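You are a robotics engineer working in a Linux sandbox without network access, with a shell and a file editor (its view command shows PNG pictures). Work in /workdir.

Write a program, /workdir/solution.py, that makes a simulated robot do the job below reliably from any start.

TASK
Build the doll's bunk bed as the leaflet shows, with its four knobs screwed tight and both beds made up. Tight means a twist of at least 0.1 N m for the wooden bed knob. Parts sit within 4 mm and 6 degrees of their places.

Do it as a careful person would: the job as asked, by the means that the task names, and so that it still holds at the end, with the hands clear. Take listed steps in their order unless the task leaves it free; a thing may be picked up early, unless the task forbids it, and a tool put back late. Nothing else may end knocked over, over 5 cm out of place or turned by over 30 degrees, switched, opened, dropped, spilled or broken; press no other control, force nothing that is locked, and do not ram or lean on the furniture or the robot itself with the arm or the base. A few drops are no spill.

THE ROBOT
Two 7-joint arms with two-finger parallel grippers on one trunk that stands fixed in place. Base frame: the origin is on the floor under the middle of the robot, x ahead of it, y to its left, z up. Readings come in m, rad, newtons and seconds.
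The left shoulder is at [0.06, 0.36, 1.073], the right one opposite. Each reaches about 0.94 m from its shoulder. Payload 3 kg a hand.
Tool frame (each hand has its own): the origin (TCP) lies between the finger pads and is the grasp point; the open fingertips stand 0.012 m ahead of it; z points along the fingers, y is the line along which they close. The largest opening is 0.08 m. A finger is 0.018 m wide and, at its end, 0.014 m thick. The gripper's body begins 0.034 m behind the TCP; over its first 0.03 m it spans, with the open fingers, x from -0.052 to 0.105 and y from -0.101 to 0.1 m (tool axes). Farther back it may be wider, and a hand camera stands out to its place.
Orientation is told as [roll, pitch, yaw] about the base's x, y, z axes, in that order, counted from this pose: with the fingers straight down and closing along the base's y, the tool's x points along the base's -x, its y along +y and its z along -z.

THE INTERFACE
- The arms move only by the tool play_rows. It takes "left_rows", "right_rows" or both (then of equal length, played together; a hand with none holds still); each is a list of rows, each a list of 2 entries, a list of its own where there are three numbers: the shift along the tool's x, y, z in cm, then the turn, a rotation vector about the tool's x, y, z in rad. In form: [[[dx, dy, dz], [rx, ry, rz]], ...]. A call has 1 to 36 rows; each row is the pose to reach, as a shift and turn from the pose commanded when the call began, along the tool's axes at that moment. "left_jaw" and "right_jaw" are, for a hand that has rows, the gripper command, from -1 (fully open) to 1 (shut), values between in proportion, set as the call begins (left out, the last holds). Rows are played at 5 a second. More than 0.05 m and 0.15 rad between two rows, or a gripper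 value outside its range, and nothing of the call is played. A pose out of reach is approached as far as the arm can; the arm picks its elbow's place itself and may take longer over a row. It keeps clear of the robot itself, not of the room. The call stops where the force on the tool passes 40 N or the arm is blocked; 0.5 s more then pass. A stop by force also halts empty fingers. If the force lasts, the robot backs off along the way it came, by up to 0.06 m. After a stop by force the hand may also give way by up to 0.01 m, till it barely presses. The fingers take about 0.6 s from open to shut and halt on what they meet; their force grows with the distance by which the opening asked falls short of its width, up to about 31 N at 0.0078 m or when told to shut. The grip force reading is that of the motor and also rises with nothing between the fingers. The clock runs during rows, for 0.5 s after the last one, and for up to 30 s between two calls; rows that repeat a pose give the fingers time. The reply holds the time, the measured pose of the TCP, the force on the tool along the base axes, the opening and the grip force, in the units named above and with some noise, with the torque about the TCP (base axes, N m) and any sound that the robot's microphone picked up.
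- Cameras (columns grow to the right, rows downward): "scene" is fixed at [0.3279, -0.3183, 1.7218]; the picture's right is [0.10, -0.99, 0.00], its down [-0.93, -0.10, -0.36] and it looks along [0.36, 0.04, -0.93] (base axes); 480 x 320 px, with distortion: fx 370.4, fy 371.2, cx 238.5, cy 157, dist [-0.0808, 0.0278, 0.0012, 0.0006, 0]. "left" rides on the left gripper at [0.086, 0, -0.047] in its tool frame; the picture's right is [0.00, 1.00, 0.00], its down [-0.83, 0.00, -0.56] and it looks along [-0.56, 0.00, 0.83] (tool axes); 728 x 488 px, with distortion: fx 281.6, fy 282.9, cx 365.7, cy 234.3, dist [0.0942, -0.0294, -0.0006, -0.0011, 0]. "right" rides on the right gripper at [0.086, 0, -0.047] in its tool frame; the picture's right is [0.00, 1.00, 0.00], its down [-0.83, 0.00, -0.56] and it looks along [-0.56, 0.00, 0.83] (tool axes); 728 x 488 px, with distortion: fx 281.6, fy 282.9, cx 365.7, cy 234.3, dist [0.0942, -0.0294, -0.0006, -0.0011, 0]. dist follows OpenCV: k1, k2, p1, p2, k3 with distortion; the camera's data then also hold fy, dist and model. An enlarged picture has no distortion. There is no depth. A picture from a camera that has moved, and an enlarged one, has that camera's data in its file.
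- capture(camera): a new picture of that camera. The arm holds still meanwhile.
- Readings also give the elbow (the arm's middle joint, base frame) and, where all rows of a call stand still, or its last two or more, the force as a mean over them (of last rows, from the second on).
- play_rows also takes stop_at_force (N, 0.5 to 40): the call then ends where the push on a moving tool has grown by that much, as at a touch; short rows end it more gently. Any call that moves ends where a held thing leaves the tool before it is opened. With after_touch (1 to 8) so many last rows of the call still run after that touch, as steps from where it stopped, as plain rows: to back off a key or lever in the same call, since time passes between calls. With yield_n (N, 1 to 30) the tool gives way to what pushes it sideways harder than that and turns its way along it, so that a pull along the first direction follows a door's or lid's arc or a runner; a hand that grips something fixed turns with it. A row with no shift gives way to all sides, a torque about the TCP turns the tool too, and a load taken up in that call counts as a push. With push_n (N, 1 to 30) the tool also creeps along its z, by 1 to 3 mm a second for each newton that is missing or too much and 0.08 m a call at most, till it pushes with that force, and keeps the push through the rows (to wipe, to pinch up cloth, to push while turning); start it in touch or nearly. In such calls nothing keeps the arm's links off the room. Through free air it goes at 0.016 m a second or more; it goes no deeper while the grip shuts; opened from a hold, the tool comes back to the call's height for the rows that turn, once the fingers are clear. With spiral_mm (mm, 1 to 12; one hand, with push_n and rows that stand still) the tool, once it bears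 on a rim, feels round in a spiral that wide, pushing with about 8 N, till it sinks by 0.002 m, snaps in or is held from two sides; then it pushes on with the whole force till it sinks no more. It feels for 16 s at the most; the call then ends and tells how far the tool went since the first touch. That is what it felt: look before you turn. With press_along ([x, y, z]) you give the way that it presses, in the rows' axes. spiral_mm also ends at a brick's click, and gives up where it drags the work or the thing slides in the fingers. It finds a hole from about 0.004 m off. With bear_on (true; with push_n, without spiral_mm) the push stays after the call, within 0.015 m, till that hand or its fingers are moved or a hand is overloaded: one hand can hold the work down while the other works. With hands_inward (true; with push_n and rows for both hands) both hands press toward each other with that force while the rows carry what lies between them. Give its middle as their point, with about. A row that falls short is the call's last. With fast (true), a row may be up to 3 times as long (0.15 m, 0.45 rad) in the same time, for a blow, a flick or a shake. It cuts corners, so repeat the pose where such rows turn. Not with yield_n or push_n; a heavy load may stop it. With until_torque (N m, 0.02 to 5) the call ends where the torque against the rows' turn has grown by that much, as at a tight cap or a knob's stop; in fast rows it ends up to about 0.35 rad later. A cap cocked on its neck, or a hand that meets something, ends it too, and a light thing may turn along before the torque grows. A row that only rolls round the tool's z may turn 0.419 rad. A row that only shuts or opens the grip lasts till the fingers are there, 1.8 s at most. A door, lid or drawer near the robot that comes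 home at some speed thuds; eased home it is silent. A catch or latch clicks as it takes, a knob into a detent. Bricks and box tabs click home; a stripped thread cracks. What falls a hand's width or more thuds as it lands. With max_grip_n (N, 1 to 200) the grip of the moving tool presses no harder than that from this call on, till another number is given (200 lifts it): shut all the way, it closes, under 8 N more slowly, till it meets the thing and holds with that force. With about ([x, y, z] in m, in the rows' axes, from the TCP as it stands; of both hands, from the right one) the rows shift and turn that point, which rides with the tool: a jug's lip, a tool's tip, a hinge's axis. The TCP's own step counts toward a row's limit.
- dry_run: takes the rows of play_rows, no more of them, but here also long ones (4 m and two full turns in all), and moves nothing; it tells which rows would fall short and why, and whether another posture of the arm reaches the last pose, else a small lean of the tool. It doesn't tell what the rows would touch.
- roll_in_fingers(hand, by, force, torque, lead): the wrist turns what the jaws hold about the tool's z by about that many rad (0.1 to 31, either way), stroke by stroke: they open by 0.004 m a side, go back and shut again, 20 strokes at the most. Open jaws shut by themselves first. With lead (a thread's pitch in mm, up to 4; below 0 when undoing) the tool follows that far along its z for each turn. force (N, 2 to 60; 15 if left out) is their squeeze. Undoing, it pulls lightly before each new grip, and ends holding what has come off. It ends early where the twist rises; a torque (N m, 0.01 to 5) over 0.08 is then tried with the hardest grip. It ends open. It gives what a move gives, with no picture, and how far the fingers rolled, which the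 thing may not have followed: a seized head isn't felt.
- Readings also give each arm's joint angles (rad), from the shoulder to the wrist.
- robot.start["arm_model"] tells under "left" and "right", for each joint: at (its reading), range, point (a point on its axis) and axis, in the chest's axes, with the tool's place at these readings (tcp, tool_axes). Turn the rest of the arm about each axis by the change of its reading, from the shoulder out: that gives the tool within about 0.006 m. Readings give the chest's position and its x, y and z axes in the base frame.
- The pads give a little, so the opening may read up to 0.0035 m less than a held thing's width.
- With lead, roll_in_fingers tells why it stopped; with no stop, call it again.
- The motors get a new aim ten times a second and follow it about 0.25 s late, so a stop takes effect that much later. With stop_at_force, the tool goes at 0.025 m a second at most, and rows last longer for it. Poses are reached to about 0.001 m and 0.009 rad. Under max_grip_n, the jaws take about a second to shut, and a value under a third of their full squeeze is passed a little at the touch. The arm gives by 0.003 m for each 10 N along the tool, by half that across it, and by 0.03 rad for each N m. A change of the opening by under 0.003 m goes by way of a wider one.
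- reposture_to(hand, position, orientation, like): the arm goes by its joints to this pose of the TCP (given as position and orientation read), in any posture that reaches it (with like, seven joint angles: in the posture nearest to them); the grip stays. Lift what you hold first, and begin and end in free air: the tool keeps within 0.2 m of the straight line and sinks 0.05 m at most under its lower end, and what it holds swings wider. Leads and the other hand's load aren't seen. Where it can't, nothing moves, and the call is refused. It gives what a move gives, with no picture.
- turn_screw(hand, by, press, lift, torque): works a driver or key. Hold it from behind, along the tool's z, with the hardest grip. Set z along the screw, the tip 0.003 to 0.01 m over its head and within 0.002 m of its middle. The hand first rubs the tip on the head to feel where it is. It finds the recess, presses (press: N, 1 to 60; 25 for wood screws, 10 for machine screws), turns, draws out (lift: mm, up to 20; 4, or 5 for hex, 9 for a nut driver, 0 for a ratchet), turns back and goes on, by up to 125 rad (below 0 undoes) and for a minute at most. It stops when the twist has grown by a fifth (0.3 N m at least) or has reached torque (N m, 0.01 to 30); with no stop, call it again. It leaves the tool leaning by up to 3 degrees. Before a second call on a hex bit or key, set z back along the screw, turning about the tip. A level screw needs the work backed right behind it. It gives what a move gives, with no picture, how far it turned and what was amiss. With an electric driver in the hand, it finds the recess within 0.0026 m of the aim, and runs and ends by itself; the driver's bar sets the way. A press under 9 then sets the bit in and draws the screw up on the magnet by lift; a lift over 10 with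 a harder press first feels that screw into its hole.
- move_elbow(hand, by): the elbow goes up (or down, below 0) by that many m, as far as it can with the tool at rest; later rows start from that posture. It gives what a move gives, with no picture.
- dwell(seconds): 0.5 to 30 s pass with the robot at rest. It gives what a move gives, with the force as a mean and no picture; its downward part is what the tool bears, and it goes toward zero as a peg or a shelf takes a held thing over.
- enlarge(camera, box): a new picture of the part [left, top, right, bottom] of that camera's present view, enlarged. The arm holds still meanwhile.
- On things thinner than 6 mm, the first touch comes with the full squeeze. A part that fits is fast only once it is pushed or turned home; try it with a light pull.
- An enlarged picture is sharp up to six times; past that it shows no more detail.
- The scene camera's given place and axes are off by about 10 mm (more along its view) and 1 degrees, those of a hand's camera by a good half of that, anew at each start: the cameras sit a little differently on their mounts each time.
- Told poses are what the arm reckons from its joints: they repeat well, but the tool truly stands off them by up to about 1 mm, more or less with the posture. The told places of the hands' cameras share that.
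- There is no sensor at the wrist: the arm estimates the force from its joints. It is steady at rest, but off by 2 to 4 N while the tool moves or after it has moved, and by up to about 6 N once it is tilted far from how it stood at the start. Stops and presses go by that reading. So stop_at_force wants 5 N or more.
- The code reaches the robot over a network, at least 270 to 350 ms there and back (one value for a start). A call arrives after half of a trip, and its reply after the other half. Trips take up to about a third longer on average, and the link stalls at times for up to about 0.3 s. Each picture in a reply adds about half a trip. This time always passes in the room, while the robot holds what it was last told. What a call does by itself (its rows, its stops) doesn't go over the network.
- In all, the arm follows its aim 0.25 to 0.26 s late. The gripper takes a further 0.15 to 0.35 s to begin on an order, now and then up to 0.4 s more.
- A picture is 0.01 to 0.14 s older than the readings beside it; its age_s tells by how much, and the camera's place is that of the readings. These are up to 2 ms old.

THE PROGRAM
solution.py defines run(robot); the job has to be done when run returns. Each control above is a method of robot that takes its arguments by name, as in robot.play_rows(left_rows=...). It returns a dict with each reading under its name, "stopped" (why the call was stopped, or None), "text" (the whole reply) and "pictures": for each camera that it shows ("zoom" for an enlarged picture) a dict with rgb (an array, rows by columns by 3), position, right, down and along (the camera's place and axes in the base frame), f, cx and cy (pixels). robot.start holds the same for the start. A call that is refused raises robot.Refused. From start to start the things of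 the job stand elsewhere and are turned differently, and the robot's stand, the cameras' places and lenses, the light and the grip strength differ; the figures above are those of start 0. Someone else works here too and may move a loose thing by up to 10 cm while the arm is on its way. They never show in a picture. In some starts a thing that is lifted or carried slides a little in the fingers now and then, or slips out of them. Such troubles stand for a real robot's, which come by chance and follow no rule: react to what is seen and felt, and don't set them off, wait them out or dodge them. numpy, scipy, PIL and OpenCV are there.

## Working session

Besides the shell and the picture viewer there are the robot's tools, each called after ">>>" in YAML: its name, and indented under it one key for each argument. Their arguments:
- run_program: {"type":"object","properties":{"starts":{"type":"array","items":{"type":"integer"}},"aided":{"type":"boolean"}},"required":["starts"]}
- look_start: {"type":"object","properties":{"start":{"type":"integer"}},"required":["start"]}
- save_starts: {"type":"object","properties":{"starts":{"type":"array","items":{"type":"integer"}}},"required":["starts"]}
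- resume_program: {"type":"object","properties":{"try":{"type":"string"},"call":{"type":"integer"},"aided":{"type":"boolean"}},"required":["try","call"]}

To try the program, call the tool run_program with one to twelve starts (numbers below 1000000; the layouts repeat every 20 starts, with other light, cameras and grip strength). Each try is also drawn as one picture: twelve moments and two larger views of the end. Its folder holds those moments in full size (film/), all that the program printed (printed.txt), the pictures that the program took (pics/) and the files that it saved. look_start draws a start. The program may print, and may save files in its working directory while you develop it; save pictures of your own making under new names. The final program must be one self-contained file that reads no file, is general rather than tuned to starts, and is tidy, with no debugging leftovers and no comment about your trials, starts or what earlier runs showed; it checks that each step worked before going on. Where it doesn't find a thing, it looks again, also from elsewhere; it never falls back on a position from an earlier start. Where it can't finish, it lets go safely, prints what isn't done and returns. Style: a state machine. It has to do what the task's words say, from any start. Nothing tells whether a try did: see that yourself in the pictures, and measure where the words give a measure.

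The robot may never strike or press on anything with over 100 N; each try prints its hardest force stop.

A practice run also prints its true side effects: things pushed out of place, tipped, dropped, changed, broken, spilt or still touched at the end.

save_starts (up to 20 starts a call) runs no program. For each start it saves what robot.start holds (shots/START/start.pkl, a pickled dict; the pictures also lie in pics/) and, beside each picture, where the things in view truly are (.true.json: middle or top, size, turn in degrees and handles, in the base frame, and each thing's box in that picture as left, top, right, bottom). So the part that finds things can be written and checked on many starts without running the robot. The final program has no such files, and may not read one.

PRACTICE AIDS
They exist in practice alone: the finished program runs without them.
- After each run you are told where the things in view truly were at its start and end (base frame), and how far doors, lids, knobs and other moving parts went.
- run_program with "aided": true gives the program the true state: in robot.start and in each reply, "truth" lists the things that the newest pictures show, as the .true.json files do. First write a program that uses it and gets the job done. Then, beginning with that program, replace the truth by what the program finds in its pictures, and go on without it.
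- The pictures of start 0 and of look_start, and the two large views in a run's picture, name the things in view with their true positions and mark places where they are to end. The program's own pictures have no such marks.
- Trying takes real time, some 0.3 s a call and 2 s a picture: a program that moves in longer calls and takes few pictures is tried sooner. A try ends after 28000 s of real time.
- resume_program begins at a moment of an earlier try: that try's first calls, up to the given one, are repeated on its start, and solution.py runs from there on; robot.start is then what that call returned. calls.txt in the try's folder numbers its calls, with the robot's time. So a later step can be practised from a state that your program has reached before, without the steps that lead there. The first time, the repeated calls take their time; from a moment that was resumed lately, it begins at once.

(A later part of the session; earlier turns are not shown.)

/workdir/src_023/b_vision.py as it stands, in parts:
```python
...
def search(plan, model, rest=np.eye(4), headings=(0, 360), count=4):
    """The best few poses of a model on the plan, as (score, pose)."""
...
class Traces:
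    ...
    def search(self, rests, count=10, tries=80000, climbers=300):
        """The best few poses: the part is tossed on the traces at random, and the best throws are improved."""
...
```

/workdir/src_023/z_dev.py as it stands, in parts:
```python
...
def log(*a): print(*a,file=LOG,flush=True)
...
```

```bash
cd /workdir && cat lg.sh; cat dev/ed.py; cat dev/x3.py; ls runs | tail -30; ./lg.sh 023_start53 200 222 230
```

```text
#!/bin/bash
# lg.sh run from to  : compact log between call numbers
awk -v a=$2 -v b=$3 '/after call/{n=$5} /^   #/{n=substr($1,2)+0} n>=a && n<=b' runs/$1/log.txt | sed -e "s/ q7 [-0-9.]*//; s/'//g; s/  */ /g; s/ cpu.*//; s/after call //; s/right_//; s/fit follow_//" | cut -c1-${4:-200}
A,B,C,D,Z='/workdir/src/a_models.py','/workdir/src/b_vision.py','/workdir/src/c_arms.py','/workdir/src/d_job.py','/workdir/src/z_dev.py'
def sub(f,a,b):
    s=open(f).read(); assert s.count(a)==1,(f,a,s.count(a)); open(f,'w').write(s.replace(a,b))
def span(f,a,b,new):
    s=open(f).read(); assert s.count(a)==1,(a,s.count(a)); i=s.index(a); j=len(s) if b is None else s.index(b,i); open(f,'w').write(s[:i]+new+s[j:])
STOP=lambda job,name: job.right.readings["t"]>TLIM
MOST_TRIES=7
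_init=Job.__init__
def init(self,robot):
    _init(self,robot); x=float(robot.start['pictures']['scene']['position'][0]) if robot.start['pictures'] else 0
    rng=DEV['rng']=np.random.default_rng(int(abs(x)*1e5)+SEED)
    pick=[int(rng.choice(g)) for g,p in GROUPS if rng.random()<p]
    DEV['drops']={id(LEAFLET[n]):rng.choice([0,rng.uniform(0,1)],p=[.3,.7]) for n in pick}; log('SCENARIO',pick,list(DEV['drops'].values()))
Job.__init__=init
_carry=Job.carry
def carry(self):
    share=DEV['drops'].pop(id(self.step),None); arm=self.right; k=self.part.kind
    if share is not None and arm.holds(self.move.width):
        poses=[]; follow=arm.follow
        class Got(Exception): pass
        def grab(p,**o): poses.extend(p); raise Got
        arm.follow=grab
        try: _carry(self)
        except Got: pass
        del arm.follow
        i=min(int(share*len(poses)),len(poses)-1)
        if i: arm.follow(poses[:i])
        log('DROP',k.name,'mid',round(share,2),rel(arm.pose@self.grip))
        arm.follow(arm.path(arm.pose,poses[i])+poses[i+1:],opening=self.move.width+14)
    return _carry(self)
Job.carry=carry
_gu=Job.give_up
def give_up(self):
    if not self.steps or self.slack_knobs and self.step.kind is not KNOB: log('GIVEUP end'); return _gu(self)
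    log('GIVEUP',self.step.kind.name)
    if self.grip is not None and self.right.holds(self.move.width): _gu(self)
    self.grip=None; self.steps=[s for s in self.steps if s.base is not BOARD]; s=self.steps.pop(0); self.tries=0
    if s.kind in(UPPER_FRAME,POST): return None
    if self.missing(s.kind)<0 and self.part in self.loose: self.loose.remove(self.part); self.holders.append(self.part)
    return self.choose
Job.give_up=give_up
_sv=Job.survey
def survey(self):
    try: return _sv(self)
    except Trouble: self.tries+=2; raise
Job.survey=survey
_cw=Job.clear_way
def clear_way(self):
    try: return _cw(self)
    except Trouble: self.tries+=2; raise
Job.clear_way=clear_way
020_start49
020_start50
020_start51
021_start47
022_start10
022_start11
022_start12
022_start13
022_start14
022_start15
022_start18
022_start19
022_start6
022_start7
022_start8
022_start9
023_start52
023_start53
023_start54
023_start55
023_start56
023_start57
023_start58
023_start59
023_start60
023_start61
023_start62
023_start63
024_start52
024_start53
 #202 t=425.8 r 19 {} [209.8 -27.4 167.3] wr 122 w 47.5 g 0.0 F [-0.9, -0.3, 0.8] Tz 0.04 
 match knob 0.94 0.98 [186. -40.5 -0.2 0. 0. 12.5]
 lying knob [186. -40.5 -0.2 0. 0. 12.5]
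 part knob v[198, 201, 204] sup 0.98 [186. -40.5 -0.2 0. 0. 12.4] moved [ 0. -0. 0. 0. 0. -0.1]
== choose 204 step knob/8
== approach 204 step knob/8
 #205 t=431.4 r 13 {jaw: 0.0} [185.5 -40.7 61.7] wr 44 w 39.6 g 0.0 F [-0.2, 1.6, -0.9] Tz 0.01 
 part knob v[206] sup 0.93 [185.6 -40. -0.2 0. 0. 12.6] moved [-0.2 0.6 0. 0. 0. 0.2]
== grasp 206 step knob/8
 #207 t=433.1 r 1 {} [186.2 -39.7 51.9] wr 45 w 39.6 g 0.0 F [0.9, 0.0, -0.7] Tz 0.06 
 #208 t=436.2 r 11 {stop_at_force: 8.0} [185. -40. 15.6] wr 44 w 39.6 g 0.0 F [-0.4, -0.2, 0.2] Tz -0.02 
 #209 t=437.4 r 1 {max_grip_n: 200, jaw: 1.0} [185. -40. 15.6] wr 44 w 20.1 g 38.0 F [-0.4, -0.4, 0.5] Tz -0.02 
 #210 t=439.1 r 4 {} [185. -40.2 44.8] wr 44 w 20.1 g 38.3 F [-0.8, 2.0, 0.0] Tz -0.17 
== carry 210 step knob/8
 #211 t=444.6 r 23 {} [-90.2 -9. 162.6] wr 149 w 20.1 g 38.3 F [-2.3, 1.6, -1.3] Tz -0.03 
== align 211 step knob/8
 TRUE held wooden bed knob off in tool [ 0.6 0.5 -1. ] tilt 0 yaw 105.0
 held knob v[212] sup 0.93 [-90.4 -8.9 147.4 0.1 -0.1 139.6] slid [-0.4 -0.2 -0.6] [ 0. -0.1 -0. ]
 bed upper frame v[212] sup 0.81 [ 0.9 31.1 115.6 0. 0. 0. ] moved [1.2 0.8 0.8 0. 0. 0.2]
== seat 212 step knob/8
 #213 t=447.4 r 5 {stop_at_force: 6} [-86.8 -6.1 153.9] wr 149 w 20.1 g 37.4 F [0.3, 0.5, 5.0] Tz 0.0 
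== run_down 213 step knob/8
 #214 t=451.0 r 13 {} [-87.1 -5.2 154. ] wr -150 w 20.1 g 38.0 F [-0.1, 0.7, 7.4] Tz -0.05 
 #215 t=456.5 r 17 {jaw: 0.2} [-87.2 -6.4 147. ] wr 151 w 32.0 g 0.0 F [-1.6, 1.7, 1.0] Tz -0.07 [heard: thud]
 #216 t=461.2 r 16 {jaw: 1.0} [-87.2 -7.1 146.2] wr -150 w 4.0 g 38.0 F [-2.1, -0.5, 0.5] Tz 0.05 
 #217 t=465.9 r 17 {jaw: 0.2} [-86.9 -6.2 150.8] wr 151 w 31.7 g 0.1 F [-0.2, 0.2, -1.2] Tz -0.1 
 #218 t=470.3 r 16 {jaw: 1.0} [-86.4 -6.8 149.4] wr -150 w 4.0 g 37.6 F [-1.4, 0.8, 1.1] Tz 0.03 
 #219 t=475.2 r 17 {jaw: 0.2} [-86.8 -6.7 150.8] wr 151 w 31.7 g 0.0 F [-0.5, -0.2, 0.3] Tz -0.05 
 #220 t=479.6 r 16 {jaw: 1.0} [-87.1 -6.6 150.1] wr -150 w 4.0 g 38.3 F [-0.5, 1.4, 0.0] Tz -0.04 
 #221 t=484.3 r 17 {jaw: 0.2} [-87.5 -6.9 149.9] wr 151 w 32.3 g 0.0 F [-0.5, 1.6, 0.3] Tz -0.1 
 #222 t=488.9 r 16 {jaw: 1.0} [-87.3 -6.5 150. ] wr -150 w 4.0 g 38.2 F [0.3, 2.1, 1.4] Tz -0.05 
== release 222 step knob/8
```

```bash
cd /workdir && ./lg.sh 020_start42 176 196 230
```

```text
 #176 t=411.1 r 5 {} [-87.8 71.1 189.2] wr -150 w 31.6 g 0.0 F [-0.2, -0.5, 0.6] Tz -0.11 [stops so far: 1, the hardest at 40 N]
== check 176 step knob/7
 bed upper frame v[177] sup 0.94 [ -0. 31.8 114.4 0. 0. -1.1] moved [-1. -0.5 0.2 0. 0. -0.6]
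 fit sits_right knob v[177] sup 0.89 [-88.1 71.7 132.8 0. -0. 78.9] moved [ 0.2 -0.1 -0.4 -0. -0. 0.1]
== choose 177 step knob/6
== approach 177 step knob/6
 #178 t=417.9 r 19 {jaw: 0.0} [-265.8 54.1 183.3] wr -14 w 39.6 g 0.1 F [0.1, 0.2, 0.0] Tz -0.11 [stops so far: 1, the hardest at 40 N]
 #179 t=421.6 r 14 {jaw: 0.0} [-340.4 45.7 57.5] wr 42 w 39.6 g 0.0 F [-0.7, -0.4, -0.1] Tz -0.1 [stops so far: 1, the hardest at 40 N]
 part knob v[180] sup 0.95 [-338.9 45.9 -0.9 0. 0. -0.9] moved [ 1.2 -0.1 0. 0. 0. -0.1]
== grasp 180 step knob/6
 #181 t=423.3 r 1 {} [-338.3 46.1 48.3] wr 42 w 39.6 g 0.2 F [0.1, -0.5, 0.0] Tz -0.1 [stops so far: 1, the hardest at 40 N]
 #182 t=426.0 r 9 {stop_at_force: 8} [-339.3 46. 12.9] wr 42 w 39.6 g 0.1 F [-1.6, -0.5, 0.3] Tz -0.01 [stops so far: 1, the hardest at 40 N]
 #183 t=427.5 r 1 {max_grip_n: 200, jaw: 1.0} [-339.2 46. 13.2] wr 42 w 21.4 g 20.0 F [-1.0, -0.5, 0.4] Tz -0.04 [stops so far: 1, the hardest at 40 N]
 #184 t=429.2 r 4 {} [-339. 45.5 42.6] wr 42 w 21.4 g 19.9 F [0.8, 0.1, 0.0] Tz -0.24 [stops so far: 1, the hardest at 40 N]
== carry 184 step knob/6
 #185 t=433.9 r 18 {} [ 88.1 -8.3 160.5] wr 143 w 21.4 g 20.5 F [0.2, -1.1, -0.6] Tz 0.05 [stops so far: 1, the hardest at 40 N]
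== align 185 step knob/6
 TRUE held wooden bed knob off in tool [-0.7 0.2 -1.4] tilt 0 yaw 14.0
 held knob v[186] sup 0.90 [ 87.9 -8. 146.6 -0.2 -0.1 58.5] slid [-0.1 -0.4 -0.1] [ 0. -0. 0.]
 bed upper frame v[186] sup 0.89 [ -0.9 33.4 114. 0. 0. -1.2] moved [-0.9 1.6 -0.2 0. 0. -0. ]
== seat 186 step knob/6
 #187 t=437.0 r 5 {stop_at_force: 6} [ 87.3 -6.3 152.3] wr 143 w 21.4 g 19.4 F [-0.5, -0.7, -0.2] Tz -0.15 stopped in row 5 (right hand): the force on the tool changed by as much as was asked; the commanded pose now lies on the ro
== run_down 187 step knob/6
 #188 t=440.6 r 13 {} [ 88.2 -6. 152.4] wr -150 w 21.4 g 19.9 F [-1.5, -1.2, 3.4] Tz 0.04 [stops so far: 1, the hardest at 40 N]
 #189 t=445.1 r 17 {jaw: 0.2} [ 87.3 -6.2 147.2] wr 151 w 32.3 g 0.1 F [-0.5, -0.7, 0.3] Tz -0.1 [heard: thud, stops so far: 1, the hardest at 40 N]
 #190 t=449.8 r 16 {jaw: 1.0} [ 87.4 -7.1 147.2] wr -150 w 4.3 g 20.2 F [-0.7, -0.4, 0.2] Tz -0.08 [stops so far: 1, the hardest at 40 N]
 #191 t=454.6 r 17 {jaw: 0.2} [ 87.6 -6.2 148.8] wr 151 w 32.3 g 0.1 F [-0.7, -0.1, 0.5] Tz -0.11 [stops so far: 1, the hardest at 40 N]
 #192 t=459.2 r 16 {jaw: 1.0} [ 87.2 -6.9 148.3] wr -150 w 4.3 g 20.0 F [-0.6, -0.3, 1.0] Tz -0.06 [stops so far: 1, the hardest at 40 N]
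 #193 t=464.1 r 17 {jaw: 0.2} [ 87.4 -6.4 148.5] wr 150 w 32.3 g 0.0 F [0.2, -0.7, 0.2] Tz -0.18 [stops so far: 1, the hardest at 40 N]
 #194 t=468.6 r 16 {jaw: 1.0} [ 86.8 -6.6 148.2] wr -150 w 4.3 g 20.0 F [-0.4, -1.1, 0.2] Tz 0.09 [stops so far: 1, the hardest at 40 N]
 #195 t=473.3 r 17 {jaw: 0.2} [ 87.6 -6. 148.7] wr 150 w 32.3 g 0.0 F [0.0, -1.2, 0.7] Tz -0.17 [stops so far: 1, the hardest at 40 N]
 #196 t=477.9 r 16 {jaw: 1.0} [ 87.1 -6.5 148. ] wr -150 w 4.3 g 19.9 F [-0.1, -0.3, 0.1] Tz -0.08 [stops so far: 1, the hardest at 40 N]
== release 196 step knob/6
```

```bash
cd /workdir && cat > dev/ks.py <<'E'
import re,glob,sys,numpy as np
num=r'[-0-9.]+'
def vec(s): return np.array([float(x) for x in s.split()])
for f in sorted(glob.glob('runs/02[0-3]_*/log.txt'))+sorted(glob.glob('runs/019_*/log.txt')):
    L=open(f).read().split('\n')
    for i,l in enumerate(L):
        if l.startswith('== run_down'):
            j=i
            while not L[j].startswith('== seat'): j-=1
            k=j
            while not L[k].startswith('== align'): k-=1
            try:
                held=[x for x in L[k:j] if 'held knob' in x][-1]; bed=[x for x in L[k:j] if 'follow_bed' in x][-1]
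                prev=[x for x in L[:j] if x.startswith('   #')][-1]
                pos=lambda x: vec(re.search(r'\} \[(.*?)\]',x).group(1)); F=lambda x: float(re.search(r'F \[(.*?)\]',x).group(1).split(',')[2])
                hz=vec(re.search(r'sup \S+ \[(.*?)\]',held).group(1))[2]; b=vec(re.search(r'sup \S+ \[(.*?)\]',bed).group(1)); mv=vec(re.search(r'moved \[(.*?)\]',bed).group(1))
                z0=b[2]+23+pos(prev)[2]-hz
                s=L[j+1]; r=L[i+1]; w=re.search(r' w (\S+)',L[i+3]).group(1)
                print(f[5:17],s.split()[0],'lat %.1f'%np.hypot(*(pos(s)-pos(prev))[:2]),'bedmv %.1f'%np.hypot(*mv[:2]),'seat %.1f F %.1f'%(pos(s)[2]-z0,F(s)),'stop' if 'stopped' in s else '    ','stroke %.1f F %.1f'%(pos(r)[2]-z0,F(r)),'w',w,'last F',F(L[i+9]) if L[i+9].startswith('   #') else None)
            except Exception as e: print(f,i,e)
E
python dev/ks.py | awk '{print}' > /tmp/ks.txt; wc -l /tmp/ks.txt; sort -k8 -n -r /tmp/ks.txt | head -32; echo; sort -k8 -n -r /tmp/ks.txt | tail -4; grep -c stop /tmp/ks.txt
```

```text
129 /tmp/ks.txt
020_start42/ #187 lat 2.2 bedmv 1.8 seat 1.4 F -0.2 stop stroke 1.5 F 3.4 w 4.3 last F 0.1
023_start60/ #360 lat 0.8 bedmv 0.6 seat 0.8 F -0.7 stop stroke -0.5 F -2.1 w 20.1 last F -0.6
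023_start54/ #163 lat 1.9 bedmv 1.2 seat 0.8 F 2.1 stop stroke -1.3 F 0.4 w 20.2 last F 0.7
020_start46/ #171 lat 3.3 bedmv 1.0 seat 0.8 F -1.9 stop stroke -0.8 F -0.5 w 20.6 last F -2.6
023_start53/ #374 lat 2.1 bedmv 0.5 seat 0.6 F 1.0 stop stroke -1.5 F -0.5 w 21.1 last F 1.3
019_start34/ #127 lat 4.4 bedmv 2.1 seat 0.5 F 1.5 stop stroke -1.4 F -0.2 w 20.7 last F 0.6
019_start39/ #130 lat 2.0 bedmv 2.2 seat 0.4 F 1.4 stop stroke -1.2 F -0.9 w 20.5 last F 0.5
023_start58/ #186 lat 3.5 bedmv 2.0 seat 0.3 F 0.5 stop stroke 0.6 F 3.7 w 21.3 last F -1.6
023_start53/ #213 lat 4.5 bedmv 1.4 seat 0.1 F 5.0      stroke 0.2 F 7.4 w 4.0 last F 1.4
019_start33/ #251 lat 2.2 bedmv 0.2 seat 0.1 F 1.1 stop stroke -1.0 F 2.1 w 21.5 last F 0.0
runs/022_start12/log.txt 374 'NoneType' object has no attribute 'group'
020_start49/ #152 lat 1.1 bedmv 1.2 seat -0.2 F 0.1 stop stroke -1.3 F -0.5 w 20.4 last F 0.0
020_start40/ #176 lat 1.6 bedmv 0.9 seat -0.3 F -1.9 stop stroke -1.2 F 2.7 w 20.7 last F 0.0
020_start51/ #173 lat 0.9 bedmv 1.2 seat -0.4 F 3.8      stroke -1.0 F 4.6 w 20.7 last F 1.4
023_start63/ #241 lat 1.1 bedmv 1.2 seat -0.5 F 1.6 stop stroke -1.3 F 2.8 w 21.2 last F 0.0
023_start58/ #208 lat 2.0 bedmv 0.9 seat -0.5 F -0.5 stop stroke -1.3 F 2.9 w 20.9 last F -0.7
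023_start56/ #211 lat 2.1 bedmv 1.1 seat -0.5 F 0.5 stop stroke -1.1 F 2.6 w 20.2 last F 0.7
023_start55/ #208 lat 1.3 bedmv 0.7 seat -0.5 F 1.6 stop stroke -1.2 F 3.6 w 20.6 last F 2.1
020_start45/ #150 lat 1.9 bedmv 1.4 seat -0.5 F 2.2 stop stroke -1.1 F 5.7 w 20.5 last F 0.3
019_start38/ #204 lat 1.6 bedmv 0.3 seat -0.5 F 1.2 stop stroke -1.0 F 2.2 w 21.5 last F 1.3
019_start38/ #169 lat 0.5 bedmv 1.0 seat -0.5 F 0.6 stop stroke -0.9 F 1.2 w 20.5 last F 2.4
023_start60/ #301 lat 1.3 bedmv 1.1 seat -0.6 F -1.7 stop stroke -1.2 F 1.8 w 20.8 last F -0.2
020_start51/ #208 lat 0.8 bedmv 0.3 seat -0.6 F 5.0      stroke -1.3 F 3.5 w 21.5 last F 0.3
020_start45/ #128 lat 3.0 bedmv 0.8 seat -0.6 F 0.1 stop stroke -1.5 F 1.9 w 20.3 last F 0.9
020_start43/ #151 lat 3.6 bedmv 1.2 seat -0.6 F 2.0 stop stroke -1.5 F 3.3 w 21.4 last F 0.0
019_start33/ #216 lat 1.8 bedmv 1.6 seat -0.6 F 1.3 stop stroke -1.5 F 3.3 w 20.7 last F 2.1
019_start31/ #205 lat 1.1 bedmv 0.2 seat -0.6 F 1.5 stop stroke -1.4 F 0.8 w 21.3 last F 0.0
019_start30/ #209 lat 2.1 bedmv 0.5 seat -0.6 F 2.9      stroke -1.5 F 6.4 w 21.4 last F 0.4
023_start59/ #262 lat 2.1 bedmv 0.4 seat -0.7 F 1.7 stop stroke -1.5 F 3.3 w 20.5 last F 1.7
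023_start54/ #185 lat 1.2 bedmv 1.1 seat -0.7 F -0.3 stop stroke -1.5 F 2.6 w 20.4 last F 0.7
020_start50/ #124 lat 2.3 bedmv 1.7 seat -0.7 F -0.7 stop stroke -1.7 F 2.1 w 20.5 last F 0.1
020_start49/ #130 lat 1.5 bedmv 0.6 seat -0.7 F -1.2 stop stroke -2.0 F -2.3 w 20.4 last F -0.3

020_start47/ #171 lat 1.3 bedmv 0.1 seat -2.2 F 3.0      stroke -3.1 F 3.3 w 20.8 last F 0.8
023_start56/ #233 lat 0.4 bedmv 1.0 seat -2.3 F 3.4      stroke -2.8 F 5.2 w 20.4 last F 2.1
020_start49/ #174 lat 1.7 bedmv 1.5 seat -2.3 F 1.4      stroke -3.3 F 3.0 w 20.4 last F -0.1
020_start48/ #143 lat 1.8 bedmv 1.6 seat -2.7 F -0.5 stop stroke -3.7 F 2.0 w 20.5 last F 0.0
93
```

```bash
cd /workdir && cat > dev/ks.py <<'E'
import re,glob,sys,numpy as np
def vec(s): return np.array([float(x) for x in s.split()])
pos=lambda x: vec(re.search(r'\} \[(.*?)\]',x).group(1)); F=lambda x: float(re.search(r'F \[(.*?)\]',x).group(1).split(',')[2])
R=[]
for f in sorted(f for p in sys.argv[1:] for f in glob.glob(f'runs/{p}_*/log.txt')):
    L=open(f).read().split('\n')
    for i,l in enumerate(L):
        if l.startswith('== run_down'):
            try:
                j=i
                while not L[j].startswith('== seat'): j-=1
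                k=j
                while not L[k].startswith('== grasp'): k-=1
                g=[x for x in L[k:j] if 'max_grip_n' in x][0]
                s=L[j+1]; r=L[i+1]; w=re.search(r' w (\S+)',L[i+3]).group(1)
                R.append((pos(r)[2]-pos(g)[2],f[5:17],s.split()[0],'seat %.1f F %.1f'%(pos(s)[2]-pos(g)[2],F(s)),'stop' if 'stopped' in s else '    ','stroke %.1f F %.1f'%(pos(r)[2]-pos(g)[2],F(r)),'w',w,'pick',pos(g)))
            except Exception as e: pass
R.sort(key=lambda r:-r[0])
for r in R[:16]+R[-5:]: print(*r[1:])
print(np.percentile([r[0] for r in R],[5,25,50,75,90]))
E
python dev/ks.py 019 020 022 023; ./lg.sh 023_start58 183 190 200
```

```text
020_start42/ #187 seat 139.1 F -0.2 stop stroke 139.2 F 3.4 w 4.3 pick [-339.2   46.    13.2]
023_start58/ #186 seat 138.2 F 0.5 stop stroke 138.5 F 3.7 w 21.3 pick [218.2  46.1  15.3]
023_start53/ #213 seat 138.3 F 5.0      stroke 138.4 F 7.4 w 4.0 pick [185.  -40.   15.6]
023_start60/ #360 seat 138.5 F -0.7 stop stroke 137.2 F -2.1 w 20.1 pick [  -1.1 -112.9   15.4]
019_start27/ #226 seat 137.3 F 4.1      stroke 137.1 F 5.1 w 21.0 pick [221.5  43.1  12.2]
020_start46/ #171 seat 138.4 F -1.9 stop stroke 136.8 F -0.5 w 20.6 pick [-340.1   45.8   13.2]
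023_start53/ #374 seat 138.8 F 1.0 stop stroke 136.7 F -0.5 w 21.1 pick [224.3  45.   14.6]
023_start54/ #163 seat 138.8 F 2.1 stop stroke 136.7 F 0.4 w 20.2 pick [221.   45.3  14.7]
020_start47/ #203 seat 137.2 F 5.4      stroke 136.7 F 5.8 w 21.6 pick [219.   43.6  13.3]
019_start28/ #210 seat 137.1 F 1.0 stop stroke 136.6 F 2.5 w 20.9 pick [220.3  44.1  14.2]
019_start27/ #191 seat 137.0 F 1.0 stop stroke 136.6 F 2.5 w 20.2 pick [-340.3   45.4   12.6]
019_start26/ #210 seat 137.0 F 1.6 stop stroke 136.5 F 2.7 w 21.3 pick [219.6  44.7  13.2]
019_start39/ #130 seat 138.1 F 1.4 stop stroke 136.5 F -0.9 w 20.5 pick [-219.2   45.7   14.2]
020_start40/ #176 seat 137.4 F -1.9 stop stroke 136.5 F 2.7 w 20.7 pick [-280.2   44.8   12.8]
020_start46/ #206 seat 137.2 F 1.8 stop stroke 136.5 F 1.9 w 21.4 pick [221.8  44.2  12.5]
020_start48/ #222 seat 137.4 F 4.0      stroke 136.5 F 3.9 w 21.5 pick [219.8  44.6  14. ]
023_start52/ #335 seat 136.2 F 1.9      stroke 135.4 F 1.7 w 21.1 pick [-338.8   45.2   13.3]
023_start60/ #382 seat 136.6 F -0.2 stop stroke 135.4 F -1.8 w 20.5 pick [-280.7   46.    15.3]
019_start29/ #171 seat 136.2 F 3.8      stroke 135.3 F 3.8 w 20.5 pick [-339.8   46.5   13.7]
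023_start52/ #312 seat 135.8 F 0.5 stop stroke 135.1 F -0.3 w 20.5 pick [-278.9   45.8   14.6]
023_start57/ #231 seat 136.1 F 4.3      stroke 134.9 F 5.2 w 20.7 pick [-278.8   45.7   16.2]
[135.4 135.8 136.  136.2 136.5]
 #183 t=401.5 r 4 {} [217.9 46.2 44.5] wr 42 w 20.7 g 22.8 F [-0.7, 1.5, -2.2] Tz -0.02 
== carry 183 step knob/8
 #184 t=407.3 r 23 {} [-89.1 -9.2 161.1] wr 150 w 20.7 g 23.2 F [-0.3, -0.6, 1.2] Tz 0.06 
== align 184 step knob/8
 TRUE held wooden bed knob off in tool [ 1.4 -0.5 -1.1] tilt 0 yaw 108.0
 held knob v[185] sup 0.89 [-89.1 -9.6 146. -0.4 -0. 140.4] slid [-0. -0. -0.2] [ 0. -0. 0.]
 bed upper frame v[185] sup 0.87 [ 0.9 31.4 115.1 0. 0. 0.5] moved [1.1 1.7 0.1 0. 0. 0.4]
== seat 185 step knob/8
 #186 t=410.4 r 5 {stop_at_force: 6} [-87.8 -6. 153.5] wr 150 w 20.7 g 22.8 F [-0.6, 0.8, 0.5] Tz 0.12 stopped in row 5 (right hand): the force on the tool changed by as much as was asked; the command
== run_down 186 step knob/8
 #187 t=413.9 r 13 {} [-87.9 -6.3 153.8] wr -150 w 20.7 g 22.9 F [0.0, 0.2, 3.7] Tz 0.12 
 #188 t=418.9 r 17 {jaw: 0.2} [-88.1 -6.4 148.3] wr 150 w 31.7 g 0.0 F [-1.6, 2.0, 0.4] Tz 0.0 
 #189 t=423.4 r 16 {jaw: 1.0} [-87.4 -6.4 147.9] wr -150 w 21.3 g 22.9 F [-1.9, 1.7, 1.7] Tz 0.09 
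 #190 t=427.9 r 17 {jaw: 0.2} [-88. -6.4 149.6] wr 150 w 32.3 g 0.0 F [0.6, 0.6, -2.0] Tz 0.09 
```

```bash
cd /workdir && cat > dev/ks2.py <<'E'
import re,glob,sys,numpy as np
def vec(s): return np.array([float(x) for x in s.split()])
pos=lambda x: vec(re.search(r'\} \[(.*?)\]',x).group(1)); F=lambda x: float(re.search(r'F \[(.*?)\]',x).group(1).split(',')[2])
R=[]
for f in sorted(f for p in sys.argv[1:] for f in glob.glob(f'runs/{p}_*/log.txt')):
    L=open(f).read().split('\n')
    for i,l in enumerate(L):
        if l.startswith('== run_down'):
            try:
                j=i
                while not L[j].startswith('== seat'): j-=1
                k=j
                while not L[k].startswith('== grasp'): k-=1
                g=[x for x in L[k:j] if 'max_grip_n' in x][0]
                sl=sum(vec(re.search(r'slid \[(.*?)\]',x).group(1)) for x in L[k:j] if 'slid' in x)
                tr=[vec(re.search(r'in tool \[(.*?)\]',x).group(1)) for x in L[k:j] if 'TRUE held' in x]
                s=L[j+1]; r=L[i+1]; w=re.search(r' w (\S+)',L[i+3]).group(1)
                R.append((pos(r)[2]-pos(g)[2]-sl[2],f[5:17],s.split()[0],'stroke %.1f'%(pos(r)[2]-pos(g)[2]-sl[2]),'w',w,'slid',sl.round(1),tr[-1] if tr else np.full(3,np.nan)))
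            except Exception as e: pass
R.sort(key=lambda r:-r[0])
for r in R[:12]+R[-3:]: print(*r[1:])
print(np.percentile([r[0] for r in R],[5,25,50,75,90]))
S=np.array([r[-2] for r in R]);T=np.array([r[-1] for r in R]); ok=~np.isnan(T[:,0])
print('slid',S.mean(0),S.std(0),'true off before fit',T[ok].mean(0),T[ok].std(0),'after',(T-S)[ok].mean(0),(T-S)[ok].std(0),ok.sum())
E
python dev/ks2.py 019 020 022 023
```

```text
020_start42/ #187 stroke 139.3 w 4.3 slid [-0.1 -0.4 -0.1] [-0.7  0.2 -1.4]
023_start53/ #213 stroke 139.0 w 4.0 slid [-0.4 -0.2 -0.6] [ 0.6  0.5 -1. ]
023_start58/ #186 stroke 138.7 w 21.3 slid [ 0.   0.  -0.2] [ 1.4 -0.5 -1.1]
023_start60/ #360 stroke 137.5 w 20.1 slid [-0.4  0.  -0.3] [-1.4  0.6  0.2]
020_start46/ #171 stroke 137.4 w 20.6 slid [-0.6 -0.2 -0.6] [-0.8  0.1 -1. ]
019_start39/ #130 stroke 137.3 w 20.5 slid [-0.7  0.1 -0.8] [-0.7  0.2 -0.4]
023_start53/ #374 stroke 137.2 w 21.1 slid [-0.4 -0.2 -0.5] [ 0.9 -0.1 -0.6]
023_start59/ #262 stroke 137.1 w 20.5 slid [-0.7  0.1 -0.9] [-0.3  0.3 -1.5]
019_start28/ #210 stroke 137.0 w 20.9 slid [-0.5  0.  -0.4] [ 0.5  0.6 -0.2]
023_start60/ #301 stroke 137.0 w 20.8 slid [-0.7 -0.1 -0.9] [-0.9  1.  -0.5]
023_start63/ #241 stroke 137.0 w 21.2 slid [-0.7 -0.1 -0.8] [-0.9  0.  -0.1]
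019_start27/ #226 stroke 136.9 w 21.0 slid [-0.1 -0.3  0.2] [-0.  -0.  -1.1]
023_start60/ #382 stroke 135.2 w 20.5 slid [-0.1 -0.2  0.2] [-0.2  0.6  0.3]
023_start60/ #405 stroke 135.2 w 20.8 slid [ 0.1 -0.2  0.4] [0.2 1.4 0.5]
023_start57/ #231 stroke 135.0 w 20.7 slid [-0.2  0.  -0.1] [-1.   0.2  0.4]
[135.6 135.9 136.3 136.6 136.9]
slid [-0.23359375 -0.09296875 -0.24453125] [0.26287989 0.16210702 0.35790375] true off before fit [-0.28984375 -0.00625    -0.64609375] [0.72874462 0.48440524 0.86592638] after [-0.05625     0.08671875 -0.4015625 ] [0.69974884 0.47653881 0.85018237] 128
```

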